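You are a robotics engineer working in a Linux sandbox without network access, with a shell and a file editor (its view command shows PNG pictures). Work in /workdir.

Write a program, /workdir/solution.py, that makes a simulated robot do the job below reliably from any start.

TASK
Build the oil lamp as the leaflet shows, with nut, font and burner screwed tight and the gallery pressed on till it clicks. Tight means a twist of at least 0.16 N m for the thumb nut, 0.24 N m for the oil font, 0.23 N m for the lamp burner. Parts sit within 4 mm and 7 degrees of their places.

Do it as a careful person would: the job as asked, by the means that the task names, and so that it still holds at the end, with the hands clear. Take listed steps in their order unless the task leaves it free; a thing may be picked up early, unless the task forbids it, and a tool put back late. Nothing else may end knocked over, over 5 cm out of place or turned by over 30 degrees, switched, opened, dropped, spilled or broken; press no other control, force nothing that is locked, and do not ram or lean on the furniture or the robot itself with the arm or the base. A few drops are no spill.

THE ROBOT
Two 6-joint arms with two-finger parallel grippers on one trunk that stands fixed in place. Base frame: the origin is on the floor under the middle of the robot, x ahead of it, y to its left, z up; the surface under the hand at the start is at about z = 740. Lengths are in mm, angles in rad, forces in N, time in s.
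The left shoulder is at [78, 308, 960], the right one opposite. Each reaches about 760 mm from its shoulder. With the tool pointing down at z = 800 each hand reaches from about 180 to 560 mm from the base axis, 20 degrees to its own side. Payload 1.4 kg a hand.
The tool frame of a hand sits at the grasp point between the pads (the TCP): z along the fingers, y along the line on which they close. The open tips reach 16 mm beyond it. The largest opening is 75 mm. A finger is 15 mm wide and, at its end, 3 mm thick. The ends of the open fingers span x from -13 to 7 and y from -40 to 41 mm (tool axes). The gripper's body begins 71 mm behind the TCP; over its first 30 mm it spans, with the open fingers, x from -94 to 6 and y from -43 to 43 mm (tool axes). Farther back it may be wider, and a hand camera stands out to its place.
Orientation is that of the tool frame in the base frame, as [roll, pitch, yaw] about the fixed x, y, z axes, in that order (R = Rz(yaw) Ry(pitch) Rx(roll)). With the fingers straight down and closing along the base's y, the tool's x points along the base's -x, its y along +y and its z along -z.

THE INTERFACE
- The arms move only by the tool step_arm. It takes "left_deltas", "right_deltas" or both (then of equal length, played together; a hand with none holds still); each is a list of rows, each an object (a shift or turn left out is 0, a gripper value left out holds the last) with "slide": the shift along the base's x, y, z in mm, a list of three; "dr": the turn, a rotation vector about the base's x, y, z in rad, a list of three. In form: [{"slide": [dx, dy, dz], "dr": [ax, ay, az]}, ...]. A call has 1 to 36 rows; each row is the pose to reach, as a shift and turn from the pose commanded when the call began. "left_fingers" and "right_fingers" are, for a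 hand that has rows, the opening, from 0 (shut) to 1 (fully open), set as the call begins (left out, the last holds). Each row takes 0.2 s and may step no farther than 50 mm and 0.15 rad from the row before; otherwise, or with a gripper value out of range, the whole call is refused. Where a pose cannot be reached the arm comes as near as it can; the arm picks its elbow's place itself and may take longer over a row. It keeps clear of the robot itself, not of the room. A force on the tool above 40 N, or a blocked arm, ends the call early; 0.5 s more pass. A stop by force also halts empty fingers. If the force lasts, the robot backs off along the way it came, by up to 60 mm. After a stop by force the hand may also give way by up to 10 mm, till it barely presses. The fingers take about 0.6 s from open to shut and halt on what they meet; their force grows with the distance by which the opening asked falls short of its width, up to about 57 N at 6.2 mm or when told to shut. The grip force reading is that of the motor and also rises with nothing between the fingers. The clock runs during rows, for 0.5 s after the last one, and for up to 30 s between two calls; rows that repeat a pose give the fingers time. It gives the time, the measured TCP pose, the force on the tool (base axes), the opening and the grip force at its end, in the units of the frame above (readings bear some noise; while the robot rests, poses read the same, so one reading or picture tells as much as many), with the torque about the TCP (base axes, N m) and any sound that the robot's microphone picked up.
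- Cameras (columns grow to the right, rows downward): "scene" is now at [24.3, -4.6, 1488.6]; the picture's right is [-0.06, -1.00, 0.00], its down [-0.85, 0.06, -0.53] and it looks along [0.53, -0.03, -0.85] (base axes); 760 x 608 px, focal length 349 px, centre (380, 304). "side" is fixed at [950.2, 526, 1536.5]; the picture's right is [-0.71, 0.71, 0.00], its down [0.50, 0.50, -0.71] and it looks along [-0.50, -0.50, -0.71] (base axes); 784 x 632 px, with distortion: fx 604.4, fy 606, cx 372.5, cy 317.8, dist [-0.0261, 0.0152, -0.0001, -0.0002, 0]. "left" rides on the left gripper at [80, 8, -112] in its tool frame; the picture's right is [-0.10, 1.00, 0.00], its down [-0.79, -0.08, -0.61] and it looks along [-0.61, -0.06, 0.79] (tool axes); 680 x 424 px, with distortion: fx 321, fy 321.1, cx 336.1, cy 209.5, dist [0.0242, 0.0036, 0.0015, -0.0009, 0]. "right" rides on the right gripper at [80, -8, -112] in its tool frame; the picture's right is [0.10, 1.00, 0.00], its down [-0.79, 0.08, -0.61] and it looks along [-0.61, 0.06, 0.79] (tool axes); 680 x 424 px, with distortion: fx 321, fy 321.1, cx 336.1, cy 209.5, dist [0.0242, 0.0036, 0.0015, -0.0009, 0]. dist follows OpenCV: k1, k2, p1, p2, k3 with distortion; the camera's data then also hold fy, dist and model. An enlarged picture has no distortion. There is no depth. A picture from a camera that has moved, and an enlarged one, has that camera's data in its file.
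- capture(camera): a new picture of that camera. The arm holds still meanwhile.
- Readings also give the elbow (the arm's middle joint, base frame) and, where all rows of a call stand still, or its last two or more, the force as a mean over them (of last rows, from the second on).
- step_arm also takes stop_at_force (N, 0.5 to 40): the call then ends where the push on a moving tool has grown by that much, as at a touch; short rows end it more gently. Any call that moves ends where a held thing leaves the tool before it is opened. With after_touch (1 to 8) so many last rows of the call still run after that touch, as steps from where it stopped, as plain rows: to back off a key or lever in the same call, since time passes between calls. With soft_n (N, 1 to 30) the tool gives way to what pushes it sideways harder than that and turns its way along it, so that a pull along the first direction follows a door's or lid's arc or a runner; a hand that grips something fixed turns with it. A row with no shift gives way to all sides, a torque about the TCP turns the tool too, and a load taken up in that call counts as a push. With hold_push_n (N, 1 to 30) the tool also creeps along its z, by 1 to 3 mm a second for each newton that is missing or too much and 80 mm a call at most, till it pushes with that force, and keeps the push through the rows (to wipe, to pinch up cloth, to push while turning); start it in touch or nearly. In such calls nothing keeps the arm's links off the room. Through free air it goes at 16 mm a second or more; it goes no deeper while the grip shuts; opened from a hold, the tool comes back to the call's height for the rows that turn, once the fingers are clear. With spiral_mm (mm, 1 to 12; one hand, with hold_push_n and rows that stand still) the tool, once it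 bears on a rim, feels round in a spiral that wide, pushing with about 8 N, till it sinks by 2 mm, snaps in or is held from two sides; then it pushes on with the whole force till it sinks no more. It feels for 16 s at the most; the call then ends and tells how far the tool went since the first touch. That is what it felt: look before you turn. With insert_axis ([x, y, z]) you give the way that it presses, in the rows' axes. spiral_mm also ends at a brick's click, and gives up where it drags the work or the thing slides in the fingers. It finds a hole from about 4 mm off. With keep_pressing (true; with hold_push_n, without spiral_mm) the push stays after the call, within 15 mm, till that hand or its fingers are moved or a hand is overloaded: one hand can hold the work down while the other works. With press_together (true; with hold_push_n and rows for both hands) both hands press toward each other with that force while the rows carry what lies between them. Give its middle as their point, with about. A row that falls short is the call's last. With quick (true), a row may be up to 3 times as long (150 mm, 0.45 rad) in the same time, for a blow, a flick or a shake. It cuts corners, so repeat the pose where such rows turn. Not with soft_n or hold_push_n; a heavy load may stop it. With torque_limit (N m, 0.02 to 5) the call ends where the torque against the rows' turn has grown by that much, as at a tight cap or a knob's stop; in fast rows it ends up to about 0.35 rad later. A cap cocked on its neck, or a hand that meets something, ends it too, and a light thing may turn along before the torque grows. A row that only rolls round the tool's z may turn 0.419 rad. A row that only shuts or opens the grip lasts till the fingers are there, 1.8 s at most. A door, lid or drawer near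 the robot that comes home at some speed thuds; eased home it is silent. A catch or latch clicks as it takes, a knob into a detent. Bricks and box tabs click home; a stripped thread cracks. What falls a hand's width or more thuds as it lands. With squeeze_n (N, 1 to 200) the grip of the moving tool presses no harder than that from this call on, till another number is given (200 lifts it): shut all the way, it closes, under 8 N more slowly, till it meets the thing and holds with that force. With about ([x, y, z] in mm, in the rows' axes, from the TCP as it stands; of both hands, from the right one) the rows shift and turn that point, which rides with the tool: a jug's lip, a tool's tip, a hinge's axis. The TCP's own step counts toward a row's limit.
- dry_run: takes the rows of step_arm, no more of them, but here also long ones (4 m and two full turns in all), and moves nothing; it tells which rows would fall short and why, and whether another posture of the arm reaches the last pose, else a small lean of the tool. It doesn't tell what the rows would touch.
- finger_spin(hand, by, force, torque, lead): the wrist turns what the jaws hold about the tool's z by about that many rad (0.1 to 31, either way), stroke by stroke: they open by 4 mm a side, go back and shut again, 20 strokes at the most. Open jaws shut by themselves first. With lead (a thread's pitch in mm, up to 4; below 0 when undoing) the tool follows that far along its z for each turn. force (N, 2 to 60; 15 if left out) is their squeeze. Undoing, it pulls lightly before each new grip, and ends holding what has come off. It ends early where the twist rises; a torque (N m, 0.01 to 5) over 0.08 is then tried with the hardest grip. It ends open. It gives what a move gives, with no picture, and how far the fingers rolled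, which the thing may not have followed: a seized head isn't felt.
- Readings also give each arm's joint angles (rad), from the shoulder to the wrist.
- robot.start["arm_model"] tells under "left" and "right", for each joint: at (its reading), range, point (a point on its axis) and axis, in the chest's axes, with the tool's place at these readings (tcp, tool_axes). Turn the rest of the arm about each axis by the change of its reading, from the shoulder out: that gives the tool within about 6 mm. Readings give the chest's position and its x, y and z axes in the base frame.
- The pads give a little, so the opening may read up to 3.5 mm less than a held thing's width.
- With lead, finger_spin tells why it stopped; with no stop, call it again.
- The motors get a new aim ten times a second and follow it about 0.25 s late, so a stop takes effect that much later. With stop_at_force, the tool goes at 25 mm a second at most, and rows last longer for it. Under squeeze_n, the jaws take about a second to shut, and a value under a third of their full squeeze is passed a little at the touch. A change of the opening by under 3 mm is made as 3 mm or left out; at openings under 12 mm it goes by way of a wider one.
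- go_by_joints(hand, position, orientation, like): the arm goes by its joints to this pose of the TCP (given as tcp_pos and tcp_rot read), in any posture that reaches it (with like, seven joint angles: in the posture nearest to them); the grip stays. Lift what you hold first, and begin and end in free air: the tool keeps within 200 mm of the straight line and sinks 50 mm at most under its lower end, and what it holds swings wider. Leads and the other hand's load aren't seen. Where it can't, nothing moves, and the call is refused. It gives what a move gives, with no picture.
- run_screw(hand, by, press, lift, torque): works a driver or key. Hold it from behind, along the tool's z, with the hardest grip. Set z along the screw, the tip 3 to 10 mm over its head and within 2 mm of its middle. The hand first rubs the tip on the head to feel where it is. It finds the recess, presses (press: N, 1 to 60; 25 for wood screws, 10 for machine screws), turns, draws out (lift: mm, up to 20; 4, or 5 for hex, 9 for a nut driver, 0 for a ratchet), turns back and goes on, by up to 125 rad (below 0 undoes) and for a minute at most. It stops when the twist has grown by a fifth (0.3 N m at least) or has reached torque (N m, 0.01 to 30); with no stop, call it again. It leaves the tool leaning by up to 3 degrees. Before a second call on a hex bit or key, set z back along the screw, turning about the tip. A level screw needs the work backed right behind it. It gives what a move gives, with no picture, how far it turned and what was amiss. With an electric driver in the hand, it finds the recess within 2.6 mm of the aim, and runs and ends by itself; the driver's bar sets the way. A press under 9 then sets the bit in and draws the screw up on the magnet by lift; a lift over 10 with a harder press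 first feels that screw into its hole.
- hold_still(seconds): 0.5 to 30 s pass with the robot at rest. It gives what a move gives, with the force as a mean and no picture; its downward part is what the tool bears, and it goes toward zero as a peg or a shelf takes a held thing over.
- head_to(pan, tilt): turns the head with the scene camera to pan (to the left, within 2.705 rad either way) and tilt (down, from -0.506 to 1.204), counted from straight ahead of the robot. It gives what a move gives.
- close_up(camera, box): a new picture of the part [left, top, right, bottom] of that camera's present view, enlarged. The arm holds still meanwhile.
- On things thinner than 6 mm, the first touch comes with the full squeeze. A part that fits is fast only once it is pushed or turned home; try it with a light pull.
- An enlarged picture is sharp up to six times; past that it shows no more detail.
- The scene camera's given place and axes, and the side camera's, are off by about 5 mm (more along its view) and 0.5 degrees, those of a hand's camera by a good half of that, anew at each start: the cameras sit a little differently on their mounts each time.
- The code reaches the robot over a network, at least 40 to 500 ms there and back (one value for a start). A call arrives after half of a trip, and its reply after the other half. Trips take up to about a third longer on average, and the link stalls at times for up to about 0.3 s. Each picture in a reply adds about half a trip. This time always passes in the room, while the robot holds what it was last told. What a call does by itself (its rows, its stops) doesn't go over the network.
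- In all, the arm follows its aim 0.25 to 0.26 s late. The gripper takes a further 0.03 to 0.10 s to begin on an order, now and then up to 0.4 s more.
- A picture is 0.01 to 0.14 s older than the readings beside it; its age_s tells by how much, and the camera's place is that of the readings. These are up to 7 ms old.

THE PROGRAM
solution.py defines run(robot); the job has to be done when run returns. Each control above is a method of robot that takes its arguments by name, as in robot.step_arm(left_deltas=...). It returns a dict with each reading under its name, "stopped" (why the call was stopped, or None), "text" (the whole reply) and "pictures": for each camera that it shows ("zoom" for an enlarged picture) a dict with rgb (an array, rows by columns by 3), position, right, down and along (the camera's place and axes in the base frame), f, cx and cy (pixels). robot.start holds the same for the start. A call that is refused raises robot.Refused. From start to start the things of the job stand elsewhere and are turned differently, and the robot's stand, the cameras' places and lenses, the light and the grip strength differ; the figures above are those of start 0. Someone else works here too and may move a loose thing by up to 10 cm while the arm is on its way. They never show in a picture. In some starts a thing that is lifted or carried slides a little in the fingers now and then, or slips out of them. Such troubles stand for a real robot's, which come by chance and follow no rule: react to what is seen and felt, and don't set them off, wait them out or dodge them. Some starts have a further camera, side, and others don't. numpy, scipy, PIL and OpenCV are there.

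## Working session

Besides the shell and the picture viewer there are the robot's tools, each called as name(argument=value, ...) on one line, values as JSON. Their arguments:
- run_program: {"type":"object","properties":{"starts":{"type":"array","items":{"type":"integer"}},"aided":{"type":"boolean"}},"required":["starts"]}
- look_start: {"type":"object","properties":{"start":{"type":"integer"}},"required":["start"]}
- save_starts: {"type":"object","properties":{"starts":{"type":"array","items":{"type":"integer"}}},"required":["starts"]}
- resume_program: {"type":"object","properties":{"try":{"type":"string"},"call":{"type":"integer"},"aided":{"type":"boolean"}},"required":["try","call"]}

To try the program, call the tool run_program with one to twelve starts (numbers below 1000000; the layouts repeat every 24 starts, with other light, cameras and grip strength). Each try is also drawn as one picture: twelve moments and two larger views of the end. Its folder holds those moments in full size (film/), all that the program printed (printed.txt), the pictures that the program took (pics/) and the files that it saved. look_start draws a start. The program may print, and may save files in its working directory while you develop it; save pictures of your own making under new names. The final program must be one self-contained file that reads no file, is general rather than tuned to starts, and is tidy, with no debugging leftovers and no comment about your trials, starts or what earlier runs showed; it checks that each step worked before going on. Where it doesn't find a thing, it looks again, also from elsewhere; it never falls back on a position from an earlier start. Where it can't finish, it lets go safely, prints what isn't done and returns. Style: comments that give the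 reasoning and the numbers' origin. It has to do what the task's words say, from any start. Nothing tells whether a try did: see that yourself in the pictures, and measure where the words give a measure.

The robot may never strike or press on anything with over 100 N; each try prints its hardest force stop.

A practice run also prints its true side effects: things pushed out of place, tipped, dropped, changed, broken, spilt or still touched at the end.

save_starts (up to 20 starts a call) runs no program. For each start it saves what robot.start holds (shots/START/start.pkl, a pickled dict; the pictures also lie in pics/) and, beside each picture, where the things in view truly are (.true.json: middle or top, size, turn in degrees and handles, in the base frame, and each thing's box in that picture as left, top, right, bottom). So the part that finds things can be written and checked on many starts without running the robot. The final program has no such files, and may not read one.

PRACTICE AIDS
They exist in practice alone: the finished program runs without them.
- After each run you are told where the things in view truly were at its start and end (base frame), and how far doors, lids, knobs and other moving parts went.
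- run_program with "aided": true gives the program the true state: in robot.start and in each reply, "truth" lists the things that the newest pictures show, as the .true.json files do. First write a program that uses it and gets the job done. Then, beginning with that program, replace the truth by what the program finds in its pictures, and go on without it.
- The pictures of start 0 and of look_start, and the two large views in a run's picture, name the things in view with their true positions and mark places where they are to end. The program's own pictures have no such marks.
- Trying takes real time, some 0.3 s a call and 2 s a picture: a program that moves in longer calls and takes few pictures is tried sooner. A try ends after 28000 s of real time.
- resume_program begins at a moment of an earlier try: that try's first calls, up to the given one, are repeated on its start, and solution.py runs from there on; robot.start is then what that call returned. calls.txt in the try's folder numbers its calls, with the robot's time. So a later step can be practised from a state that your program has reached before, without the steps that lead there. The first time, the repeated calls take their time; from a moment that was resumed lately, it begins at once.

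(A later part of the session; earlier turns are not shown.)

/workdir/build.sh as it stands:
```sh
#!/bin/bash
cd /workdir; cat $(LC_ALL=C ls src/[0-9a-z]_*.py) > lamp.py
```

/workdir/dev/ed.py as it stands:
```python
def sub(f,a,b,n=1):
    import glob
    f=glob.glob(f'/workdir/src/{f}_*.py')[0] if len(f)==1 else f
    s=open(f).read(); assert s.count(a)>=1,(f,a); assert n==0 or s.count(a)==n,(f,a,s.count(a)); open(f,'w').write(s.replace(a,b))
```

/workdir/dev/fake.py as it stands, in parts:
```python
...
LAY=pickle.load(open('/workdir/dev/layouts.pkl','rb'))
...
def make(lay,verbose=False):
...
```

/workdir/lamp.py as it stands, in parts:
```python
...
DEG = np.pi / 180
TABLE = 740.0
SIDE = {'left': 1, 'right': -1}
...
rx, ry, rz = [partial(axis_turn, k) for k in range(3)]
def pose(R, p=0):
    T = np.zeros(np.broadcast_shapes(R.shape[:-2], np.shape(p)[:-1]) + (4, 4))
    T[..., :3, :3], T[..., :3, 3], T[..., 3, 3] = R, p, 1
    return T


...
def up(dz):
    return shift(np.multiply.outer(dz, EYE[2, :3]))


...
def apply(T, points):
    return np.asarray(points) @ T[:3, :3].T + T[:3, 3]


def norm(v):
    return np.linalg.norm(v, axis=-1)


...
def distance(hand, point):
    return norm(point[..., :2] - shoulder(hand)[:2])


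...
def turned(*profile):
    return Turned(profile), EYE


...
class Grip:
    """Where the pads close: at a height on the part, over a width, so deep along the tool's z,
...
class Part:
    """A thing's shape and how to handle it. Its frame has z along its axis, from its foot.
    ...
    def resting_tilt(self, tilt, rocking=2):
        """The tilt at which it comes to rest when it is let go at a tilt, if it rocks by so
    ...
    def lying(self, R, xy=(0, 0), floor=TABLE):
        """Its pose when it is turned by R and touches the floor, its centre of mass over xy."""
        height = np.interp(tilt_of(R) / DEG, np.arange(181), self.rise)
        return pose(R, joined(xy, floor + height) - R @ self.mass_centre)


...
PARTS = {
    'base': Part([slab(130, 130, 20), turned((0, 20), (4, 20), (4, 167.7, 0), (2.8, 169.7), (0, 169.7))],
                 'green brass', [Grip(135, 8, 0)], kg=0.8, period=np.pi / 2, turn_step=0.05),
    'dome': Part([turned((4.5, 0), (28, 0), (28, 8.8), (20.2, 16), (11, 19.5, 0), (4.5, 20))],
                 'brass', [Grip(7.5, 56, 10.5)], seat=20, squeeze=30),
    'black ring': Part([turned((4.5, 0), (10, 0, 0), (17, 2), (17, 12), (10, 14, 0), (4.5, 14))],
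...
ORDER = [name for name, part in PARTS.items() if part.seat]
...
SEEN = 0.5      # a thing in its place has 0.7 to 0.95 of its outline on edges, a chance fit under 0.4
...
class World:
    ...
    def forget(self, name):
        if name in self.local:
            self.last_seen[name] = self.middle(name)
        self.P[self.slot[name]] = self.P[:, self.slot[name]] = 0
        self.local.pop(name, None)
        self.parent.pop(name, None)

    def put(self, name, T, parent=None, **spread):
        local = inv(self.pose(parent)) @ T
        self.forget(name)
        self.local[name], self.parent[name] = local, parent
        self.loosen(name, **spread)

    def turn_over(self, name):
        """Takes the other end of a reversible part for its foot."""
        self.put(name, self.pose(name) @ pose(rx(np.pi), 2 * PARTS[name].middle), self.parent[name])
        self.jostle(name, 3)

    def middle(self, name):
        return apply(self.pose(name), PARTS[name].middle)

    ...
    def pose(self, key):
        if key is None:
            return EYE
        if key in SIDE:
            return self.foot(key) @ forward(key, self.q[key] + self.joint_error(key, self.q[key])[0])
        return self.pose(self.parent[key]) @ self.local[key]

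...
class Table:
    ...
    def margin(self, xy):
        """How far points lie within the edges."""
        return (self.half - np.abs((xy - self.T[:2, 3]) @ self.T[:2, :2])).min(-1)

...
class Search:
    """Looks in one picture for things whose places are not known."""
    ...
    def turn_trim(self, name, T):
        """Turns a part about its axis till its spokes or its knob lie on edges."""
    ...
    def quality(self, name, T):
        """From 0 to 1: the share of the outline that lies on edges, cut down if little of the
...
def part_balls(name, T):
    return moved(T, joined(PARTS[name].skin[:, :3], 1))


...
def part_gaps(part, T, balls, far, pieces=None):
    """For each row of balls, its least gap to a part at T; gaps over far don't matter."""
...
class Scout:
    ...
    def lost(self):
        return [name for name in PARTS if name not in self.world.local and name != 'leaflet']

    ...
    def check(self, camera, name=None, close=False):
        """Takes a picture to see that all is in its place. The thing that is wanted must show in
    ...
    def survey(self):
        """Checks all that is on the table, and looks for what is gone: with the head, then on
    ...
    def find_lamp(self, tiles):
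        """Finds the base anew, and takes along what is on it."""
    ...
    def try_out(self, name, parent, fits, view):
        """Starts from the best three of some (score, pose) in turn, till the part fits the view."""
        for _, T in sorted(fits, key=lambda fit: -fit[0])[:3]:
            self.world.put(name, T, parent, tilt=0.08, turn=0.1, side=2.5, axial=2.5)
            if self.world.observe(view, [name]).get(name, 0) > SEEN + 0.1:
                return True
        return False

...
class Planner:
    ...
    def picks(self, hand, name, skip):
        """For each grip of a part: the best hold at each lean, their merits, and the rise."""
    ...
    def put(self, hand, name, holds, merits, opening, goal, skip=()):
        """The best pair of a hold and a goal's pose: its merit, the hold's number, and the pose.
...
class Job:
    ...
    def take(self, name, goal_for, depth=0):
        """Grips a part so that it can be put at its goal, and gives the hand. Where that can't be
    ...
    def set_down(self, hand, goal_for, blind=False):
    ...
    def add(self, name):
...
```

```bash
cd /workdir/dev; cat wrap.py; cat jb.py; cat ed.py; cat t10.py; cat t13.py
```

```text
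"""dev wrapper round lamp.py: logs, snapshots, checkpoints"""
import os; os.environ['OPENBLAS_NUM_THREADS']='1'
import sys,pickle,copy,traceback,time,importlib.util,shutil
shutil.copy('/workdir/lamp.py','lamp_used.py')
spec=importlib.util.spec_from_file_location('lamp','lamp_used.py'); lamp=importlib.util.module_from_spec(spec); sys.modules['lamp']=lamp; spec.loader.exec_module(lamp)
from lamp import *
np.set_printoptions(precision=1,suppress=True,linewidth=200); cv2.setNumThreads(1)
NAME={'lamp base':'base','foot dome':'dome','black ring':'black ring','lamp stem':'stem','brass ring':'brass ring','glass bead':'bead','brass cup':'cup','shade holder':'holder','round wick':'wick','flame spreader':'spreader','glass chimney':'chimney','lamp shade':'shade','shade crown':'crown','thumb nut':'nut','oil font':'font','lamp burner':'burner'}
class S: calls=0; pics=0; truth={}; t=0; job=None; stop=None; hook=None; cpu=0
LOG=open('log.txt','w'); SNAP=open('snaps.pkl','wb')
def log(*a): print(f'{S.calls:4d} {S.t:5.0f}',*a,file=LOG,flush=True)
def where(skip=2):
    return '/'.join(f.name for f in traceback.extract_stack()[:-skip] if 'lamp_used' in f.filename and f.name not in('attempt','build','run','<listcomp>','<lambda>'))
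class Spy:
    def __init__(s,robot): s.r=robot; s.start=robot.start; s.Refused=robot.Refused
    def __getattr__(s,k):
        def f(**kw):
            S.calls+=1; r=getattr(s.r,k)(**kw); S.t=r.get('time_s',S.t); S.pics+=len(r.get('pictures') or {})
            for t in r.get('truth',[]): S.truth[NAME.get(t['name'],t['name'])]=t
            if k=='step_arm':
                h='left' if 'left_deltas' in kw else 'right'; extra=[l for l in r['text'].split('\n') if l and not l.startswith(('left_','right_','time','chest','head','left joints','right joints','truth'))]
                log('  mv',h[0],len(kw[h+'_deltas']),where(),'F',np.array(r[h+'_force']),'Mz',r[h+'_ft_torque'][2],'w',r[h+'_grip_width'],r[h+'_grasp_force'],*extra)
            return r
        return f
def terr(W,n):
    t=S.truth.get(n)
    if t is None or n not in W.local: return ''
    return f"err {W.middle(n)-t['centre']} tilt {tilt_of(W.pose(n))/DEG:.1f}/{t['tilt']}"
def light(W):
    c=copy.copy(W); c.P=W.P.astype(np.float32)
    for k in('error','local','parent','q','width','play'): setattr(c,k,copy.deepcopy(getattr(W,k)))
    return c
def patch(cls,name):
    def deco(f):
        old=getattr(cls,name); setattr(cls,name,lambda *a,**k:f(old,*a,**k))
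    return deco
@patch(Rig,'picture')
def _(old,s,*a,**k):
    v=old(s,*a,**k); v.number=S.calls; return v
@patch(World,'observe')
def _(old,W,view,names=None,least=1):
    b=light(W); r=old(W,view,names,least); w=where(); a=light(W); a.P=None
    pickle.dump(dict(n=S.calls,pic=view.number,cam=view.camera,tag=w,W=b,after=a,names=names,shares=r,truth=dict(S.truth)),SNAP); SNAP.flush()
    d={n:W.middle(n)-b.middle(n) for n in r}
    log(f'LOOK#{view.number}',view.camera,w,' '.join(f'{n[:5]}:{x:.2f}' for n,x in r.items()),'| max move',max([(round(float(norm(x)),1),n) for n,x in d.items()],default=''),*[f'| {n} {np.round(W.on_lamp(n)[:3,3],1)} {W.on_lamp(n)[:2,2]/DEG}' for n in r if W.parent[n] in SIDE and n!='base' and norm(W.on_lamp(n)[:2,3])<30])
    return r
@patch(Job,'pick')
def _(old,J,n,plan):
    H=despun(plan.hold); log('PICK',n,plan.hand,f'tilt {np.arctan2(H[0,2],-H[2,2])/DEG:.0f} merit {plan.merit:.1f} rise {plan.rise:.0f}',J.world.pose(n)[:3,3],terr(J.world,n)); old(J,n,plan)
    log('HELD',n,(J.world.local[n]@plan.hold)[:3,3],rotvec((J.world.local[n]@plan.hold)[:3,:3])/DEG,terr(J.world,n))
@patch(Rig,'settle')
def _(old,R,h,T,point,within,tries=6):
    c=S.calls; old(R,h,T,point,within,tries); log('  settled',S.calls-c,apply(T,point)-apply(R.world.pose(h),point),'bias',R.bias[h]*1e3)
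@patch(Job,'turn')
def _(old,J,h,n,*a):
    a0=azimuth_of(J.world.pose(h)); k=len(J.felt); r=old(J,h,n,*a); t=S.truth.get(n,{}); b=S.truth.get('base',{})
    log('TURN',n,r,np.round(np.array(J.felt[k:])*100).astype(int),f'med {np.median(J.felt[:30]):.2f}',f'{(a0-azimuth_of(J.world.pose(h))+.5)%(2*np.pi)-.5:.2f} z {J.world.local[n][2,3]:.1f} yaw {yaw_of(J.world.pose(n))/DEG:.0f} true',t.get('foot_top_z'),t.get('yaw'),'base',b.get('centre'),b.get('yaw'),b.get('tilt')); return r
@patch(Job,'inspect')
def _(old,J,h,n):
    old(J,h,n); T=J.world.on_lamp(n); log('SITS',n,T[:3,3]-[0,0,PARTS[n].seat],T[:2,2]/DEG,terr(J.world,n),'base',terr(J.world,'base'))
@patch(Job,'attempt')
def _(old,J,step,*a):
    r=old(J,step,*a); tag=a[0] if a else step.__name__; log('==== DONE' if r else '==== FAILED',tag,f'cpu {time.process_time():.0f}')
    robot,J.rig.robot=J.rig.robot,None; rep=J.rig.reply; J.rig.reply={k:v for k,v in rep.items() if k!='pictures'}
    lens=J.rig.lens; J.rig.lens={c:View(v.camera,v.stated,v.f,v.c,v.rgb[...,:0]) for c,v in lens.items()}
    pickle.dump((J,S.calls),open(f'cp_{tag}.pkl','wb')); J.rig.robot=robot
    if tag==S.stop: raise SystemExit
    return r
import fcntl,gc,resource
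START=int(os.getcwd().split('start')[-1].split('_')[0]) if 'start' in os.getcwd() else 0
RNG=np.random.default_rng(START); DROPS={}
if START>=1008: DROPS={n:int(RNG.integers(2)) for k,n in enumerate(ORDER) if RNG.random()<(0.25 if k<6 else 0.45)}
log('DROPS',DROPS)
@patch(Rig,'follow')
def _(old,R,h,path,*a,**k):
    n=R.held(h); w=where()
    if n in DROPS and 'put_on' in w and 'travel' in w:
        if DROPS[n] and 'bring_near' in w: return old(R,h,path,*a,**k)
        del DROPS[n]; j=int(RNG.uniform(0.1,1)*(len(path)-1))+1; old(R,h,path[:j]); T=R.world.on_lamp(n)[:3,3]
        old(R,h,(list(path[j:j+2])+[path[min(j+1,len(path)-1)]]*2),opening=R.world.width[h]+20); R.world.forget(n); R.call('hold_still',seconds=1)
        raise Trouble(f'FORCED drop of {n} at {T}')
    return old(R,h,path,*a,**k)
_find=lamp.find
def find_(world,table,views,names,*a,**k):
    f=None
    if len(views)>2 and names:
        f=open(f'/tmp/slot{START%3}','w'); fcntl.flock(f,fcntl.LOCK_EX)
    try: r=_find(world,table,views,names,*a,**k)
    finally:
        if f:
            for v in views: v.smaller={}; v.__dict__.pop('edge_maps',None); v.__dict__.pop('gradient',None)
            f.close()
    if names and len(names)<10: log('FIND',where(),names,{n:(round(float(q),2),terr(world,n)) for n,q in r.items()})
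    return r
lamp.find=find_
@patch(Search,'guesses')
def _(old,s,n,point,within):
    t=time.process_time(); r=old(s,n,point,within); log(f'GUESS#{s.view.number}',n,where(),point,f'cpu {time.process_time()-t:.0f}',[(round(float(q),2),int(tilt_of(T)/DEG),f) for q,T,f in r[:6]],'true',S.truth.get(n,{}).get('centre'),S.truth.get(n,{}).get('tilt')); 
    W=light(s.world); pickle.dump(dict(n=S.calls,pic=s.view.number,cam=s.view.camera,tag=where()+'/guess',W=W,after=W,names=[n],shares={},truth=dict(S.truth),point=point),SNAP); return r
@patch(Search,'confirm')
def _(old,s,n,T,floor,ray):
    r=old(s,n,T,floor,ray); log(f'  confirm#{s.view.number} {r[0]:.2f} tilt {tilt_of(T)/DEG:.0f}>{tilt_of(r[1])/DEG:.0f}',floor,apply(r[1],PARTS[n].middle)); return r
@patch(Scout,'examine')
def _(old,s,n,point):
    r=old(s,n,point); log('EXAMINED',n,r,terr(s.world,n),S.truth.get(n,{}).get('centre')); return r
def say(*a):
    if a[0].startswith('Trouble'):
        w='/'.join(f.name for f in traceback.extract_tb(sys.exc_info()[2])[1:] if 'lamp_used' in f.filename); print(S.calls,*a,'@',w); log('!!!!',*a,'@',w)
    elif not a[0].endswith('is on.'): print(*a)
lamp.print=say
def go(robot,stop=None,resume=None):
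    S.stop=stop
    try:
        if resume is None: return lamp.run(Spy(robot))
        J,S.calls=pickle.load(open(resume,'rb')); J.rig.robot=Spy(robot); J.rig.note(robot.start); tag=resume.split('cp_')[1][:-4]
        for h in SIDE: J.rig.take_over(h)
        if tag=='prepare': J.attempt(J.site_base)
        for n in ORDER[ORDER.index(tag)+1 if tag in ORDER else 0:]:
            if not J.attempt(J.add,n): break
            J.done.append(n)
        J.attempt(J.finish)
    except SystemExit: pass
    finally: print('calls',S.calls,'t',S.t,'MB',resource.getrusage(0).ru_maxrss//1000)
"""job state at a logged look"""
from sv import *
import lamp
def job_at(run,n):
    d=glob.glob(f'/workdir/runs/{run}*')[0]; J,_=pickle.load(open(d+'/cp_site_base.pkl','rb'))
    s=[s for s in snaps(run) if s['n']<=n][-1]; W=s['after']; J.world.__dict__.update(W.__dict__); return J
def why(space,q,balls):
    out={}
    things,other=space.things,space.other_arm
    space.things,space.other_arm={},np.zeros((0,4)); out['room']=space.clearance(q,balls,60)
    out['trunk']=trunk_gaps(moved(forward(space.hand,q),balls[::-2])).min(-1)
    space.other_arm=other; out['other']=space.clearance(q,balls,60); space.other_arm=np.zeros((0,4))
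    for n,T in things.items():
        space.things={n:T}; g=space.clearance(q,balls,60)
        if (g<out['room']).any(): out[n]=g
    space.things,space.other_arm=things,other
    return {k:np.round(v,1).tolist() for k,v in out.items()}
def sub(f,a,b,n=1):
    import glob
    f=glob.glob(f'/workdir/src/{f}_*.py')[0] if len(f)==1 else f
    s=open(f).read(); assert s.count(a)>=1,(f,a); assert n==0 or s.count(a)==n,(f,a,s.count(a)); open(f,'w').write(s.replace(a,b))
"""fallen-part planning dry runs: t10.py seed names..."""
from fake import *
import resource
rng=np.random.default_rng(int(sys.argv[1]))
for name in sys.argv[2:] or ORDER:
    P=PARTS[name]
    for tilt in sorted({P.resting_tilt(k*DEG,5) for k in range(0,91 if P.reversible else 181)}-{0}):
        st=int(rng.integers(12)); J=make(LAY[st]); W=J.world; R=J.rig
        J.planner.choose_site(); site=J.planner.lane[1]; J.planner.lane=np.array([site,site])
        W.put('base',pose(rz(rng.uniform(0,6)),[*site,TABLE]))
        for n in ORDER[:ORDER.index(name)]: W.put(n,W.pose('base')@up(PARTS[n].seat),'base')
        for n in J.planner.in_lane(J.planner.lane): W.forget(n)
        W.forget(name); J.scout.lost=lambda:[] if name in W.local else [name]
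        while True:
            xy=site+rng.normal(0,170,2); T=P.lying(rz(rng.uniform(0,6.3))@ry(tilt),xy)
            if R.table.margin(xy)>20 and min(distance(h,xy) for h in SIDE)<660 and all(part_gaps(PARTS[o],W.pose(o),part_balls(name,T),50)>3 for o in W.local): break
        W.put(name,T); t0=time.process_time(); SAID.clear(); ok=J.attempt(J.add,name)
        print(name,f'{tilt/DEG:.0f}',xy.round(),'ok' if ok else 'FAIL',f'cpu {time.process_time()-t0:.0f}',' '.join(R.moves),sorted(set(R.notes)),resource.getrusage(0).ru_maxrss//1000,flush=True)
"""initial survey on stored tiles, with errors against the truth"""
from jb import *
import time,json,lamp
def V(n,cam):
    j=json.load(open(n[:-4]+'.json')); j['rgb']=cv2.cvtColor(cv2.imread(n),cv2.COLOR_BGR2RGB); return View.of(cam,j)
verbose=len(sys.argv)>2
if verbose:
    old=Search.quality
    def q(s,name,T):
        r=old(s,name,T)
        if name in sys.argv[2:]: print('   ',name,round(float(r),2),apply(T,PARTS[name].middle).round())
        return r
    Search.quality=q
for d in sorted(glob.glob(f'/workdir/runs/{sys.argv[1]}/pics/')):
    fs=[f for f in sorted(glob.glob(d+'???_*.png')) if '/000_' not in f]
    f=open(d+'../snaps.pkl','rb'); truth={}
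    for _ in range(9): truth=pickle.load(f)['truth']
    W=World(MOUNT)
    for h in SIDE: W.move_arm(h,PARKED.copy()); W.width[h]=75
    whole=V(fs[0],'scene'); tb=Table(whole)
    find(W,tb,[whole],['leaflet'],least=0.3)
    r=find(W,tb,[V(f,'scene') for f in fs[1:9]],[n for n in PARTS if n!='leaflet'])
    print(d[14:-6],'lost',[n for n in PARTS if n not in W.local],'wrong',[n for n in W.local if n in truth and norm(W.middle(n)-truth[n]['centre'])>30],{k:round(float(v),2) for k,v in r.items() if v<0.72},flush=True)
```

```bash
cd /workdir/dev; cat > /tmp/e1.py <<'EOF'
from ed import sub
sub('2',"""    'nut': Part([turned((4.4, 0), (14, 0), (14, 12), (4.4, 12))],
                'pale blue', [Grip(7.5, 28, 10.5)], seat=143, thread=7, twist=0.16, reversible=True),""",
"""    'nut': Part([turned((5.5, 0), (14, 0), (14, 12), (4.4, 12), (4.4, 1.2))],
                'pale blue', [Grip(7.5, 28, 10.5)], seat=143, thread=7, twist=0.16),""")
sub('5',"""            if name not in found and quality > least and search.quality(name, T) > least:
""","""            taken = any(norm(world.middle(other) - apply(T, PARTS[name].middle)) < 10 for other in world.local)
            if name not in found and not taken and quality > least and search.quality(name, T) > least:
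""")
sub('8',"""            if share < SEEN or name in self.doubted:
                if name == 'base':
                    self.find_lamp(tiles)
                else:
                    world.forget(name)
        self.doubted.clear()
""","""            if share < (0.7 if name == 'base' else SEEN):       # the plate's marbling has edges everywhere
                self.doubted.add(name)
        for name in self.doubted - {'base'}:
            world.forget(name)
        if 'base' in self.doubted and 'base' in world.local:
            self.find_lamp(tiles)
        self.doubted.clear()
""")
sub('8',"""        if self.try_out(name, 'base', fits, view) and world.local[name][2, 3] > part.seat - 4:
            return True
""","""        if self.try_out(name, 'base', fits, view) and world.local[name][2, 3] > part.seat - 4:
            T = Search(world, self.rig.table, view).turn_trim(name, world.pose(name))
            world.put(name, T, 'base', tilt=0.02, turn=0.1, side=0.5, axial=1)
            return True
""")
sub('a',"""            self.set_down(self.take('base', planner.on_site), planner.on_site)
""","""            self.set_down(self.take('base', planner.on_site), planner.on_site)
""")
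sub('a',"""        if upright and not blind:
            self.scout.check(hand, name)
        else:
            world.forget(name)
            self.scout.survey()
""","""        if upright and not blind and name != 'base':        # the base may turn as it lands
            self.scout.check(hand, name)
        else:
            self.scout.doubted.add(name)
            self.scout.survey()
""")
EOF
PYTHONPATH=. python /tmp/e1.py; cd ..; ./build.sh; grep -n "FORCED\|no hand\|EXAMINED font" runs/031_start1042/log.txt runs/031_start1043/log.txt runs/031_start1033/log.txt runs/031_start1035/log.txt | cut -c1-220
```

```text
runs/031_start1042/log.txt:303: 265   388 !!!! Trouble: FORCED drop of bead at [-210.3  -39.6   38.1]. @ add/put_on/bring_near/travel/sweep
runs/031_start1042/log.txt:744: 637   907 !!!! Trouble: FORCED drop of font at [ -1.5  -5.5 215.4]. @ add/put_on/travel/sweep
runs/031_start1042/log.txt:803: 661   971 EXAMINED font True err [-3.9  3.7 -0.5] tilt 108.0/108 [637.0, -146.0, 771.0]
runs/031_start1042/log.txt:805: 662   971 !!!! Trouble: no hand can get at the font. @ add/fetch/take/move_aside/fetch/take
runs/031_start1042/log.txt:827: 675   980 !!!! Trouble: no hand can get at the font. @ add/fetch/take/move_aside/fetch/take
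runs/031_start1042/log.txt:845: 684   980 !!!! Trouble: no hand can get at the font. @ add/fetch/take/move_aside/fetch/take
runs/031_start1042/log.txt:863: 693   980 !!!! Trouble: no hand can get at the font. @ add/fetch/take/move_aside/fetch/take
runs/031_start1042/log.txt:881: 702   980 !!!! Trouble: no hand can get at the font. @ add/fetch/take/move_aside/fetch/take
runs/031_start1042/log.txt:899: 711   980 !!!! Trouble: no hand can get at the font. @ add/fetch/take/move_aside/fetch/take
runs/031_start1042/log.txt:917: 720   980 !!!! Trouble: no hand can get at the font. @ add/fetch/take/move_aside/fetch/take
runs/031_start1043/log.txt:133: 113   238 !!!! Trouble: FORCED drop of dome at [123.5 108.2  29.1]. @ add/put_on/bring_near/travel/sweep
runs/031_start1043/log.txt:337: 271   487 !!!! Trouble: FORCED drop of brass ring at [276.   12.1  25.4]. @ add/put_on/bring_near/travel/sweep
runs/031_start1043/log.txt:839: 698  1187 !!!! Trouble: FORCED drop of font at [  59.5 -171.2   44.7]. @ add/put_on/bring_near/travel/sweep
runs/031_start1043/log.txt:879: 716  1231 EXAMINED font True err [-3.6 -1.3 -1.2] tilt 121.8/122 [649.0, -26.0, 770.0]
runs/031_start1043/log.txt:881: 717  1231 !!!! Trouble: no hand can get at the font. @ add/fetch/take/move_aside/fetch/take
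runs/031_start1043/log.txt:903: 730  1242 !!!! Trouble: no hand can get at the font. @ add/fetch/take/move_aside/fetch/take
runs/031_start1043/log.txt:921: 739  1242 !!!! Trouble: no hand can get at the font. @ add/fetch/take/move_aside/fetch/take
runs/031_start1043/log.txt:939: 748  1242 !!!! Trouble: no hand can get at the font. @ add/fetch/take/move_aside/fetch/take
runs/031_start1043/log.txt:957: 757  1242 !!!! Trouble: no hand can get at the font. @ add/fetch/take/move_aside/fetch/take
runs/031_start1043/log.txt:975: 766  1242 !!!! Trouble: no hand can get at the font. @ add/fetch/take/move_aside/fetch/take
runs/031_start1043/log.txt:993: 775  1242 !!!! Trouble: no hand can get at the font. @ add/fetch/take/move_aside/fetch/take
runs/031_start1033/log.txt:882: 739   927 !!!! Trouble: FORCED drop of font at [  8.3 -39.6 212.4]. @ add/put_on/travel/sweep
runs/031_start1033/log.txt:922: 757   962 EXAMINED font True err [ 3.  -2.3  0. ] tilt 0.0/0 [720.0, 48.0, 776.0]
runs/031_start1033/log.txt:982: 791  1017 EXAMINED font True err [ 2.7 -2.4  0. ] tilt 0.0/0 [725.0, 47.0, 776.0]
runs/031_start1033/log.txt:1028: 813  1059 EXAMINED font True err [ 2.  -3.4  0. ] tilt 0.0/0 [760.0, 96.0, 776.0]
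runs/031_start1033/log.txt:1030: 814  1059 !!!! Trouble: no hand can get at the font. @ add/fetch/take/move_aside/fetch/take
runs/031_start1033/log.txt:1052: 827  1068 !!!! Trouble: no hand can get at the font. @ add/fetch/take/move_aside/fetch/take
runs/031_start1033/log.txt:1070: 836  1068 !!!! Trouble: no hand can get at the font. @ add/fetch/take/move_aside/fetch/take
runs/031_start1033/log.txt:1088: 845  1068 !!!! Trouble: no hand can get at the font. @ add/fetch/take/move_aside/fetch/take
runs/031_start1033/log.txt:1106: 854  1068 !!!! Trouble: no hand can get at the font. @ add/fetch/take/move_aside/fetch/take
runs/031_start1035/log.txt:359: 309   413 !!!! Trouble: FORCED drop of cup at [  9.6 -12.  199.5]. @ add/put_on/travel/sweep
runs/031_start1035/log.txt:974: 839  1095 !!!! Trouble: FORCED drop of holder at [ 11.4  -5.  373.7]. @ add/put_on/travel/sweep
runs/031_start1035/log.txt:1551:1251  1654 !!!! Trouble: FORCED drop of wick at [134.6  69.3  40. ]. @ add/put_on/bring_near/travel/sweep
runs/031_start1035/log.txt:1723:1383  1808 !!!! Trouble: FORCED drop of spreader at [ 154.4 -244.2   85.1]. @ add/put_on/travel/sweep
runs/031_start1035/log.txt:1796:1415  1908 !!!! Trouble: no hand can get at the spreader. @ add/fetch/take/move_aside/fetch/take
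runs/031_start1035/log.txt:1819:1429  1917 !!!! Trouble: no hand can get at the spreader. @ add/fetch/take/move_aside/fetch/take
runs/031_start1035/log.txt:1837:1438  1917 !!!! Trouble: no hand can get at the spreader. @ add/fetch/take/move_aside/fetch/take
runs/031_start1035/log.txt:1855:1447  1917 !!!! Trouble: no hand can get at the spreader. @ add/fetch/take/move_aside/fetch/take
runs/031_start1035/log.txt:1873:1456  1917 !!!! Trouble: no hand can get at the spreader. @ add/fetch/take/move_aside/fetch/take
runs/031_start1035/log.txt:1891:1465  1917 !!!! Trouble: no hand can get at the spreader. @ add/fetch/take/move_aside/fetch/take
runs/031_start1035/log.txt:1909:1474  1917 !!!! Trouble: no hand can get at the spreader. @ add/fetch/take/move_aside/fetch/take
```

```bash
cd /workdir/dev; cat fake.py; cat sv.py | head -40
```

```text
"""planning dry runs: perfect sight, perfect arms"""
from h import *
import lamp,types
LAY=pickle.load(open('/workdir/dev/layouts.pkl','rb'))
def shuffled(st,seed):
    T,tT,half=LAY[st]; T=dict(T); rng=np.random.default_rng(seed); pool=np.array([LAY[k][0][n][:2,3] for k in LAY for n in LAY[k][0] if n not in('leaflet','base')])
    tb=Table.__new__(Table); tb.T,tb.half=tT,half; done=['base','leaflet']
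    for n in sorted([n for n in T if n not in done],key=lambda n:-PARTS[n].radius):
        while True:
            xy=pool[rng.integers(len(pool))]+rng.normal(0,12,2)
            if tb.margin(xy)>PARTS[n].radius+10 and min(distance(h,xy) for h in SIDE)<692 and all(part_gaps(PARTS[o],T[o],np.array([[[*xy,750,0.]]]),200)[0]>PARTS[n].radius+GAP for o in done): break
        T[n]=pose(rz(rng.uniform(0,6.3)),[*xy,TABLE]); done.append(n)
    return T,tT,half
GAP=25
class Fake(Rig):
    def __init__(s,lay,verbose):
        T,tT,half=lay; s.world=W=World(MOUNT); s.table=Table.__new__(Table); s.table.T,s.table.half=tT,half
        s.bias={h:np.zeros(6) for h in SIDE}; s.calibrated=set(); s.clicked=False; s.t=0; s.pics=0; s.verbose=verbose; s.turned={}; s.gripw=0; s.notes=[]; s.reply={h+'_grasp_force':30 for h in SIDE}
        s.lens={h:View(h,EYE,np.array([321.,321]),np.array([336.,209]),np.zeros((424,680,3),np.uint8)) for h in SIDE}
        for h in SIDE: W.move_arm(h,PARKED.copy()); W.width[h]=75
        for n in T: W.put(n,T[n])
        W.observe=lambda view,names=None,least=1:{n:0.9 for n in W.local}
    def picture(s,*a): s.pics+=1
    def follow(s,hand,path,push=0.,point=None,opening=None,squeeze_n=None):
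        W=s.world
        if opening is not None: W.width[hand]=s.gripw if opening==0 else min(75,opening)
        path=np.array(path); s.t+=0.2*len(path)+1
        if not in_range(path,0.0).all(): s.notes.append('RANGE '+s.step)
        if np.max(push)>15: s.clicked=True
        if np.abs(np.diff(np.vstack([W.q[hand],path]),axis=0)).max()>0.45: s.notes.append('JUMP '+s.step)
        near=[n for n in W.local if W.parent[n]!=hand and (n==s.step or n==s.target)]+(['wick','burner'] if s.step=='gallery' else [])
        g=s.space(hand,near).clearance(path,hand_balls(W,hand,W.width[hand]),5,True).min()
        if g<-1: s.notes.append(f'HIT {s.step} {g:.1f} {sys._getframe(1).f_code.co_name}/{sys._getframe(2).f_code.co_name}/{sys._getframe(3).f_code.co_name}')
        if sys._getframe(1).f_code.co_name=='turn':
            left=(PARTS[s.step].rest-PARTS[s.step].seat)/1.25*2*np.pi; s.turned[s.step]=s.turned.get(s.step,0)+0.1*len(path)
            s.reply[hand+'_ft_torque']=[0,0,0.08+0.25*max(0,s.turned[s.step]-left)]
        W.move_arm(hand,path[-1])
def make(lay,verbose=False):
    J=Job.__new__(Job); J.rig=R=Fake(lay,verbose); J.world=W=R.world; J.scout=Scout(R); J.planner=Planner(R); R.step=R.target='prep'; R.strokes=0; J.felt=[]; J.done=[]; R.moves=[]
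    J.scout.begin=lambda:None; R.lastrest={}
    def survey():
        for h in SIDE: R.park(h)
        for n in J.scout.lost():
            T=R.lastrest[n]; P=PARTS[n]; t=tilt_of(T); r=P.resting_tilt(t,5); ax=unit(np.cross([0,0,1.],T[:3,2]))
            W.put(n,P.lying(rot(ax*(r-t))@T[:3,:3],apply(T,P.mass_centre)[:2])); R.moves.append(f'{n}:{t/DEG:.0f}>{r/DEG:.0f}')
    J.scout.survey=survey; fg=W.forget
    def forget(n):
        if n in W.local: R.lastrest[n]=W.pose(n)
        fg(n)
    W.forget=forget
    g0=J.grasp
    def grasp(h,n,grip,tool): R.gripw=grip.width-1; g0(h,n,grip,tool)
    J.grasp=grasp; p0=J.pick
    def pick(n,plan):
        R.target=n; H=despun(plan.hold); tilt=np.arctan2(H[0,2],-H[2,2])/DEG
        R.moves.append(f'{n[:5]}/{plan.hand[0]}{tilt:.0f}'+(f'({plan.merit:.0f})' if plan.merit<6 else '')); p0(n,plan)
    J.pick=pick; a0=J.add
    def add(n): R.step=n; a0(n)
    J.add=add; s0=J.planner.strokes
    def strokes(n):
        r=s0(n); R.moves.append(f'[{r[0][0]}{r[1]/DEG:.0f} {len(r[2])/10}]'); return r
    J.planner.strokes=strokes
    return J
import traceback
def quiet(*a):
    if 'Trouble' in a[0]:
        tb=traceback.extract_tb(sys.exc_info()[2]); m=a[0]+' @'+'/'.join(f'{f.name}:{f.lineno}' for f in tb[1:])
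        if m not in SAID: print('   ',m); SAID.append(m)
lamp.print=quiet; SAID=[]
if __name__=='__main__':
    for a in sys.argv[1:]:
        st,*seed=map(int,a.split(':')); J=make(shuffled(st,seed[0]) if seed else LAY[st]); t0=time.process_time(); SAID.clear(); J.build(); left=[n for n in ORDER if n not in J.done]; R=J.rig
        print(a,'LEFT' if left else 'ok',left[:1],f'cpu {time.process_time()-t0:.0f} robot {R.t:.0f}s pics {R.pics} strokes {R.strokes} site',J.planner.lane[1],' '.join(R.moves),sorted(set(R.notes)),flush=True)
"""sv.py RUN TAGREGEX|#n,n [cols] [before]: overlays of logged looks"""
from h import *
import re
def snaps(run):
    run=glob.glob(f'/workdir/runs/{run}*')[0]; out=[]; f=open(run+'/snaps.pkl','rb')
    fs=sorted([f for f in glob.glob(run+'/pics/*.png') if '/000_' not in f],key=lambda f:int(f.split('/')[-1].split('_')[0]))
    ns=[int(l.split()[0]) for l in open(run+'/calls.txt') if 'capture' in l or 'close_up' in l]
    files=dict(zip(ns[::-1],fs[::-1]))
    while True:
        try: s=pickle.load(f)
        except EOFError: return out
        s['file']=files.get(s['pic']); s['W'].P=s['W'].P.astype(float); s['after'].P=s['W'].P; out.append(s)
def view(s): return View.of(s['cam'],loadpic(s['file']))
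if __name__=='__main__':
    Z=snaps(sys.argv[1]); k=sys.argv[2]
    Z=[s for s in Z if (s['pic'] in eval('['+k[1:]+']') if k[0]=='#' else re.search(k,s['tag']))]
    Z=list({s['pic']:s for s in Z}.values())[:12]
    cols=int(sys.argv[3]) if len(sys.argv)>3 else 3
    save('a',[overlay(s['W' if len(sys.argv)>4 else 'after'],view(s),label=f"#{s['pic']} {s['cam']} {s['tag'][-40:]}") for s in Z],cols,*((680,424) if cols<3 else (530,330)))
```

```bash
cd /workdir; sed -n 922,1030p runs/031_start1033/log.txt | grep -v "survey\|confirm" | cut -c1-260
```

```text
 757   962 EXAMINED font True err [ 3.  -2.3  0. ] tilt 0.0/0 [720.0, 48.0, 776.0]
 758   962 LOOK#758 scene add/check/look leafl:0.98 holde:0.91 block:0.80 burne:0.51 galle:0.94 chimn:0.92 sprea:0.62 crown:0.89 base:0.72 dome:0.83 stem:1.00 cup:0.92 nut:0.81 | max move (0.1, 'crown')
 758   962 PICK font left tilt 62 merit 5.7 rise 45 [723.   45.7 740. ] err [ 3.  -2.3  0. ] tilt 0.0/0
 759   967   mv l 14 add/fetch/take/pick/travel/sweep/follow/send/call F [-15.    5.4   1.7] Mz 0.12 w 43.0 0.0
 760   967 LOOK#760 left add/fetch/take/pick/check/look leafl:0.83 font:0.76 | max move (4.0, 'font')
 761   968   mv l 2 add/fetch/take/pick/settle/glide/follow/send/call F [ 8.6 -4.1 -1.7] Mz 0.05 w 43.0 0.0
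 762   969   mv l 2 add/fetch/take/pick/settle/glide/follow/send/call F [16.3 -5.6 -2.3] Mz 0.0 w 43.0 0.1
 762   969   settled 2 [-0.3  0.1 -1.8] bias [  0.5  -6.8   5.5 -10.9   2.9  -8.5]
 763   970   mv l 3 add/fetch/take/pick/glide/follow/send/call F [ 1.5 -0.4  0.5] Mz -0.04 w 43.0 0.1
 764   970 LOOK#764 left add/fetch/take/pick/check/close_look/look leafl:0.80 font:0.83 | max move (0.6, 'font')
 765   972   mv l 4 add/fetch/take/pick/grasp/settle/glide/follow/send/call F [-1.4  0.7  1.6] Mz -0.04 w 43.0 0.0
 766   973   mv l 2 add/fetch/take/pick/grasp/settle/glide/follow/send/call F [ 4.2 -1.8  1.1] Mz -0.03 w 43.0 0.0
 767   974   mv l 2 add/fetch/take/pick/grasp/settle/glide/follow/send/call F [12.9 -4.9 -2.3] Mz 0.01 w 43.0 0.0
 768   974   mv l 1 add/fetch/take/pick/grasp/settle/glide/follow/send/call F [-3.9  1.7  0.3] Mz 0.0 w 43.0 0.1
 769   975   mv l 1 add/fetch/take/pick/grasp/settle/glide/follow/send/call F [ 9.7 -3.  -3.9] Mz 0.01 w 43.0 0.1
 770   976   mv l 1 add/fetch/take/pick/grasp/settle/glide/follow/send/call F [-0.5 -0.9  0.5] Mz 0.01 w 43.0 0.0
 770   976   settled 6 [ 0.5 -0.2  1.1] bias [  1.8  -4.1   8.7 -13.5   3.8 -12. ]
 771   977   mv l 3 add/fetch/take/pick/grasp/fingers/follow/send/call F [ 1.5 -1.  -0.1] Mz 0.01 w 26.0 51.1
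 771   977 HELD font [-1.5  0.  -0. ] [ 0.1  0.1 -0. ] err [-1.4 -0.4 -2.1] tilt 0.3/1
 772   979   mv l 5 add/fetch/lift/glide/follow/send/call F [-2.3 -0.5  0.8] Mz 0.0 w 0.0 35.3 stopped in row 5 (left hand): the held thing left the tool; the commanded pose is now the measured one
 773   980 !!!! Trouble: the left arm stopped: stopped in row 5 (left hand): the held thing left the tool; the commanded pose is now the measured one. @ add/fetch/lift/glide/follow/send
 774   981   mv l 2 free_hands/release/follow/send/call F [ 1.2 -0.8  0.7] Mz -0.01 w 0.0 35.6
 775   982   mv l 3 free_hands/release/fingers/follow/send/call F [ 1.  -0.4 -0.4] Mz 0.0 w 17.0 0.1
 776   984   mv l 4 free_hands/back_off/glide/follow/send/call F [ 6.2 -2.  -0.7] Mz 0.04 w 17.0 0.1
 791  1017 EXAMINED font True err [ 2.7 -2.4  0. ] tilt 0.0/0 [725.0, 47.0, 776.0]
 792  1017 LOOK#792 scene add/check/look leafl:0.99 holde:0.87 block:0.80 burne:0.51 galle:0.94 chimn:0.98 sprea:0.44 crown:0.86 base:0.72 dome:0.90 stem:0.94 cup:0.92 nut:0.62 | max move (0.1, 'crown')
 792  1017 PICK font left tilt 62 merit 5.7 rise 45 [727.7  44.5 740. ] err [ 2.7 -2.5  0. ] tilt 0.0/0
 793  1022   mv l 13 add/fetch/take/pick/travel/sweep/follow/send/call F [-16.4   5.6   2. ] Mz 0.16 w 43.0 0.1
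 794  1022 LOOK#794 left add/fetch/take/pick/check/look leafl:0.72 font:0.13 | max move (0.0, 'leaflet')
 795  1022 LOOK#795 left add/fetch/take/pick/check/close_look/look leafl:0.74 font:0.15 | max move (0.0, 'leaflet')
 795  1022 !!!! Trouble: the font is not where it should be. @ add/fetch/take/pick/check
 796  1023   mv l 2 free_hands/release/follow/send/call F [ 3.1 -0.9 -0.4] Mz 0.03 w 43.0 0.1
 797  1024   mv l 3 free_hands/release/fingers/follow/send/call F [ 3.6 -2.  -0.7] Mz 0.0 w 60.0 0.1
 798  1026   mv l 4 free_hands/back_off/glide/follow/send/call F [ 7.6 -2.7 -1.5] Mz 0.04 w 60.0 0.1
 813  1059 EXAMINED font True err [ 2.  -3.4  0. ] tilt 0.0/0 [760.0, 96.0, 776.0]
 814  1059 LOOK#814 scene add/check/look leafl:0.98 shade:0.93 holde:0.87 block:0.83 burne:0.48 galle:0.97 chimn:0.88 sprea:0.59 wick:0.97 crown:0.89 base:0.80 dome:0.83 stem:1.00 cup:0.96 nut:0.62 font:0.94 | max move (0.5, 'font')
 814  1059 !!!! Trouble: no hand can get at the font. @ add/fetch/take/move_aside/fetch/take
```

```bash
cd /workdir; grep -h "left the tool" runs/0{28,29,30,31}_*/log.txt | grep '!!!!' | cut -c1-200; echo; for d in runs/0{29,30,31}_*; do grep -h '!!!!' $d/log.txt | grep -v FORCED | sed 's/.*Trouble: //' ; done | sort | uniq -c | sort -rn | cut -c1-200 | head -60
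```

```text
 592   846 !!!! Trouble: the left arm stopped: stopped in row 31 (left hand): the held thing left the tool; the commanded pose is now the measured one. @ add/screw/turn/follow/send
 616   875 !!!! Trouble: the right arm stopped: stopped in row 10 (right hand): the held thing left the tool; the commanded pose is now the measured one. @ add/screw/turn/follow/send
 640   903 !!!! Trouble: the left arm stopped: stopped in row 18 (left hand): the held thing left the tool; the commanded pose is now the measured one. @ add/screw/turn/follow/send
 660   926 !!!! Trouble: the left arm stopped: stopped in row 15 (left hand): the held thing left the tool; the commanded pose is now the measured one. @ add/screw/turn/follow/send
 702   978 !!!! Trouble: the left arm stopped: stopped in row 27 (left hand): the held thing left the tool; the commanded pose is now the measured one. @ add/screw/turn/follow/send
 723  1002 !!!! Trouble: the right arm stopped: stopped in row 13 (right hand): the held thing left the tool; the commanded pose is now the measured one. @ add/screw/turn/follow/send
1004  1328 !!!! Trouble: the left arm stopped: stopped in row 1 (left hand): the held thing left the tool; the commanded pose is now the measured one. @ free_hands/lift/glide/follow/send
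1180  1930 !!!! Trouble: the right arm stopped: stopped in row 4 (right hand): the held thing left the tool; the commanded pose is now the measured one. @ add/put_on/travel/sweep/follow/send
 377   531 !!!! Trouble: the right arm stopped: stopped in row 7 (right hand): the held thing left the tool; the commanded pose is now the measured one. @ add/put_on/travel/sweep/follow/send
 168   243 !!!! Trouble: the left arm stopped: stopped in row 11 (left hand): the held thing left the tool; the commanded pose is now the measured one. @ site_base/set_down/hop/follow/send
 385   506 !!!! Trouble: the left arm stopped: stopped in row 8 (left hand): the held thing left the tool; the commanded pose is now the measured one. @ free_hands/set_down/travel/sweep/follow/send
 243   310 !!!! Trouble: the right arm stopped: stopped in row 5 (right hand): the held thing left the tool; the commanded pose is now the measured one. @ add/put_on/bring_near/travel/sweep/follow/sen
 321   408 !!!! Trouble: the right arm stopped: stopped in row 7 (right hand): the held thing left the tool; the commanded pose is now the measured one. @ add/put_on/bring_near/travel/sweep/follow/sen
 773   980 !!!! Trouble: the left arm stopped: stopped in row 5 (left hand): the held thing left the tool; the commanded pose is now the measured one. @ add/fetch/lift/glide/follow/send
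 108   168 !!!! Trouble: the left arm stopped: stopped in row 1 (left hand): the held thing left the tool; the commanded pose is now the measured one. @ free_hands/lift/glide/follow/send

     26 no hand can get at the font. @ add/fetch/take/move_aside/fetch/take
     22 the gallery does not sit right. @ add
     14 the left arm finds no way. @ free_hands/set_down/travel/way
     11 no hand can get at the nut. @ add/fetch/take/move_aside/fetch/take
      8 the gallery is not where it should be. @ add/fetch/take/pick/check
      7 the gallery is not to be found. @ add/fetch/take
      7 no hand can get at the spreader. @ add/fetch/take/move_aside/fetch/take
      7 no hand can get at the shade. @ add/fetch/take/move_aside/fetch/take
      5 the wick is no longer where it was. @ add/put_on/check
      5 the spreader does not sit right. @ add
      5 the brass ring is not to be found. @ add/fetch/take
      5 the bead is not where it should be. @ add/fetch/take/pick/check
      4 the chimney is no longer where it was. @ add/put_on/check
      4 the burner is no longer where it was. @ add/put_on/check
      3 the nut does not get tight. @ add/screw
      2 the nut is not where it should be. @ add/fetch/take/pick/check
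      2 the left arm stopped: stopped in row 3 (left hand): the force on the tool passed its limit at 40 N (the readings are from after the stop); the commanded pose is now the measured one. @ add/scr
      2 the left arm stopped: stopped in row 1 (left hand): the held thing left the tool; the commanded pose is now the measured one. @ free_hands/lift/glide/follow/send
      2 the left arm finds no way. @ add/put_on/travel/way
      2 no hand can get at the dome. @ add/fetch/take
      1 the wick is not where it should be. @ add/fetch/take/move_aside/fetch/take/pick/check
      1 the wick is no longer where it was. @ add/put_on/watch/check
      1 the wick does not go on. @ add/put_on
      1 the spreader is not where it should be. @ site_base/move_aside/fetch/take/pick/check
      1 the spreader is no longer where it was. @ add/put_on/check
      1 the right arm stopped: stopped in row 7 (right hand): the held thing left the tool; the commanded pose is now the measured one. @ add/put_on/travel/sweep/follow/send
      1 the right arm stopped: stopped in row 7 (right hand): the held thing left the tool; the commanded pose is now the measured one. @ add/put_on/bring_near/travel/sweep/follow/send
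      1 the right arm stopped: stopped in row 5 (right hand): the held thing left the tool; the commanded pose is now the measured one. @ add/put_on/bring_near/travel/sweep/follow/send
      1 the right arm stopped: stopped in row 4 (right hand): the held thing left the tool; the commanded pose is now the measured one. @ add/put_on/travel/sweep/follow/send
      1 the right arm stopped: stopped in row 3 (right hand): the force on the tool passed its limit at 40 N (the readings are from after the stop); the commanded pose is now the measured one. @ add/s
      1 the right arm stopped: it was out of reach. @ add/screw/follow/send
      1 the nut is no longer where it was. @ add/put_on/check
      1 the nut is no longer where it was. @ add/check
      1 the left arm stopped: stopped in row 8 (left hand): the held thing left the tool; the commanded pose is now the measured one. @ free_hands/set_down/travel/sweep/follow/send
      1 the left arm stopped: stopped in row 5 (left hand): the held thing left the tool; the commanded pose is now the measured one. @ add/fetch/lift/glide/follow/send
      1 the left arm stopped: stopped in row 11 (left hand): the held thing left the tool; the commanded pose is now the measured one. @ site_base/set_down/hop/follow/send
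      1 the left arm stopped: stopped in row 1 (left hand): the force on the tool passed its limit at 40 N (the readings are from after the stop); the commanded pose is now the measured one. @ add/fet
      1 the left arm finds no way. @ finish/free_hands/set_down/travel/way
      1 the left arm finds no way. @ add/put_on/watch/travel/way
      1 the gallery cannot be put down as it is held. @ add/put_on/place_for
      1 the font is not where it should be. @ site_base/move_aside/fetch/take/pick/check
      1 the font is not where it should be. @ add/fetch/take/pick/check
      1 the fingers did not close on the nut. @ add/fetch/take/pick/grasp
      1 the fingers did not close on the bead. @ add/fetch/take/pick/grasp
      1 the dome is not where it should be. @ site_base/move_aside/fetch/take/pick/check
      1 the dome is not where it should be. @ add/fetch/take/move_aside/fetch/take/pick/check
      1 the dome and the lamp are not where they should be. @ add/put_on/look_twice
      1 the cup is not where it should be. @ site_base/move_aside/fetch/take/pick/check
      1 the chimney does not sit right. @ add
      1 the burner is not where it should be. @ site_base/move_aside/fetch/take/pick/check
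      1 the burner is no longer where it was. @ site_base/take/pick/check
      1 the burner is no longer where it was. @ site_base/move_aside/fetch/take/pick/check
      1 the burner is no longer where it was. @ add/check
      1 the brass ring is not where it should be. @ add/fetch/take/pick/check
      1 the brass ring is no longer where it was. @ add/put_on/check
      1 the brass ring is no longer where it was. @ add/check
      1 the brass ring and the lamp are not where they should be. @ add/put_on/look_twice
      1 the black ring is not where it should be. @ add/fetch/take/pick/check
      1 the black ring is not to be seen in the fingers. @ add/fetch/check_hold
      1 the black ring does not go on. @ add/put_on
```

```bash
cd /workdir/dev; python - <<'EOF'
from ed import sub
sub('fake.py',"""        for n in J.scout.lost():
            T=R.lastrest""","""        for n in J.scout.doubted-{'base'}: W.forget(n)
        J.scout.doubted.clear()
        for n in J.scout.lost():
            T=R.lastrest""")
EOF
cat > t14.py <<'EOF'
"""share of fallen poses with no first pick: t14.py N names"""
from fake import *
N=int(sys.argv[1])
for name in sys.argv[2:] or ORDER:
    P=PARTS[name]
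    for tilt in sorted({P.resting_tilt(k*DEG,5) for k in range(0,91 if P.reversible else 181)}):
        rng=np.random.default_rng(1); bad=[]; t0=time.process_time(); ms=[]
        for i in range(N):
            st=int(rng.integers(12)); J=make(LAY[st]); W=J.world; R=J.rig
            site=np.array([400.,0]); J.planner.lane=np.array([site,site])
            W.put('base',pose(rz(rng.uniform(0,6)),[*site,TABLE]))
            for n in ORDER: W.forget(n)
            W.forget('block')
            for n in ORDER[:ORDER.index(name)]: W.put(n,W.pose('base')@up(PARTS[n].seat),'base')
            while True:
                xy=site+[40,0]+rng.normal(0,160,2); T=P.lying(rz(rng.uniform(0,6.3))@ry(tilt),xy)
                if R.table.margin(xy)>10 and min(distance(h,xy) for h in SIDE)<730 and all(part_gaps(PARTS[o],W.pose(o),part_balls(name,T),50)>1 for o in W.local): break
            W.put(name,T)
            ok=any(True for h in SIDE for _ in J.planner.picks(h,name,()))
            if not ok and P.reversible:
                W.turn_over(name); ok=any(True for h in SIDE for _ in J.planner.picks(h,name,()))
            if not ok: bad.append((int(min(distance(h,xy) for h in SIDE)),int(part_gaps(PARTS['base'],W.pose('base'),part_balls(name,T),99))))
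        print(name,f'{tilt/DEG:.0f}',f'{len(bad)}/{N}',sorted(bad),f'cpu {time.process_time()-t0:.0f}',flush=True)
EOF
time python t14.py 60 2>&1 | cut -c1-330
```

```text
dome 0 2/60 [(715, 99), (720, 99)] cpu 1
dome 180 1/60 [(720, 99)] cpu 1
black ring 0 2/60 [(700, 99), (711, 99)] cpu 1
black ring 90 1/60 [(711, 99)] cpu 0
stem 0 1/60 [(715, 99)] cpu 1
stem 47 4/60 [(359, 3), (650, 99), (700, 99), (711, 99)] cpu 0
stem 90 1/60 [(715, 99)] cpu 0
stem 108 1/60 [(720, 99)] cpu 0
stem 180 1/60 [(711, 99)] cpu 1
brass ring 0 2/60 [(700, 99), (711, 99)] cpu 1
brass ring 90 3/60 [(398, 1), (700, 99), (711, 99)] cpu 0
bead 0 2/60 [(700, 99), (711, 99)] cpu 1
bead 90 1/60 [(711, 99)] cpu 0
cup 0 2/60 [(715, 99), (720, 99)] cpu 1
cup 90 1/60 [(711, 99)] cpu 0
cup 180 4/60 [(667, 99), (679, 99), (715, 99), (720, 99)] cpu 1
nut 0 2/60 [(700, 99), (711, 99)] cpu 1
nut 90 2/60 [(700, 99), (711, 99)] cpu 0
nut 180 2/60 [(700, 99), (711, 99)] cpu 1
font 0 1/60 [(720, 99)] cpu 1
font 44 1/60 [(720, 99)] cpu 0
font 74 2/60 [(667, 99), (720, 99)] cpu 1
font 121 17/60 [(258, 75), (500, 45), (502, 99), (520, 27), (528, 82), (545, 131), (550, 99), (557, 99), (564, 71), (575, 67), (588, 52), (607, 79), (620, 99), (630, 99), (650, 99), (667, 99), (720, 99)] cpu 1
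font 180 60/60 [(236, 103), (241, 99), (246, 99), (254, 105), (256, 98), (258, 77), (259, 92), (288, 66), (289, 64), (309, 52), (328, 30), (330, 99), (332, 54), (339, 99), (347, 25), (348, 14), (356, 6), (359, 3), (362, 99), (364, 11), (369, 53), (369, 99), (373, 32), (378, 6), (379, 26), (379, 35), (388, 39), (388, 99), (389, 2
holder 0 1/60 [(241, 86)] cpu 1
holder 180 1/60 [(241, 86)] cpu 5
burner 0 1/60 [(715, 99)] cpu 1
burner 90 2/60 [(523, 12), (720, 99)] cpu 2
burner 119 2/60 [(523, 4), (720, 99)] cpu 2
burner 180 0/60 [] cpu 2
wick 0 1/60 [(715, 99)] cpu 1
wick 90 2/60 [(430, 1), (715, 99)] cpu 1
gallery 0 1/60 [(720, 99)] cpu 1
gallery 90 1/60 [(711, 99)] cpu 1
gallery 180 1/60 [(720, 99)] cpu 1
spreader 0 1/60 [(715, 99)] cpu 1
spreader 80 2/60 [(430, 4), (715, 99)] cpu 1
spreader 180 17/60 [(552, 99), (553, 100), (557, 99), (559, 58), (571, 67), (585, 85), (588, 77), (594, 101), (595, 78), (604, 94), (607, 118), (620, 99), (630, 99), (641, 99), (650, 99), (679, 99), (715, 99)] cpu 2
chimney 0 1/60 [(720, 99)] cpu 1
chimney 95 7/60 [(258, 82), (544, 3), (559, 1), (575, 66), (588, 54), (667, 99), (720, 99)] cpu 1
chimney 180 1/60 [(700, 99)] cpu 1
shade 0 0/60 [] cpu 1
shade 118 4/60 [(287, 41), (544, 4), (559, 7), (720, 99)] cpu 1
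shade 180 1/60 [(720, 99)] cpu 2
crown 0 1/60 [(720, 99)] cpu 1
crown 90 1/60 [(711, 99)] cpu 1
crown 180 1/60 [(720, 99)] cpu 2
real	0m51.475s
user	0m51.104s
sys	0m0.252s
```

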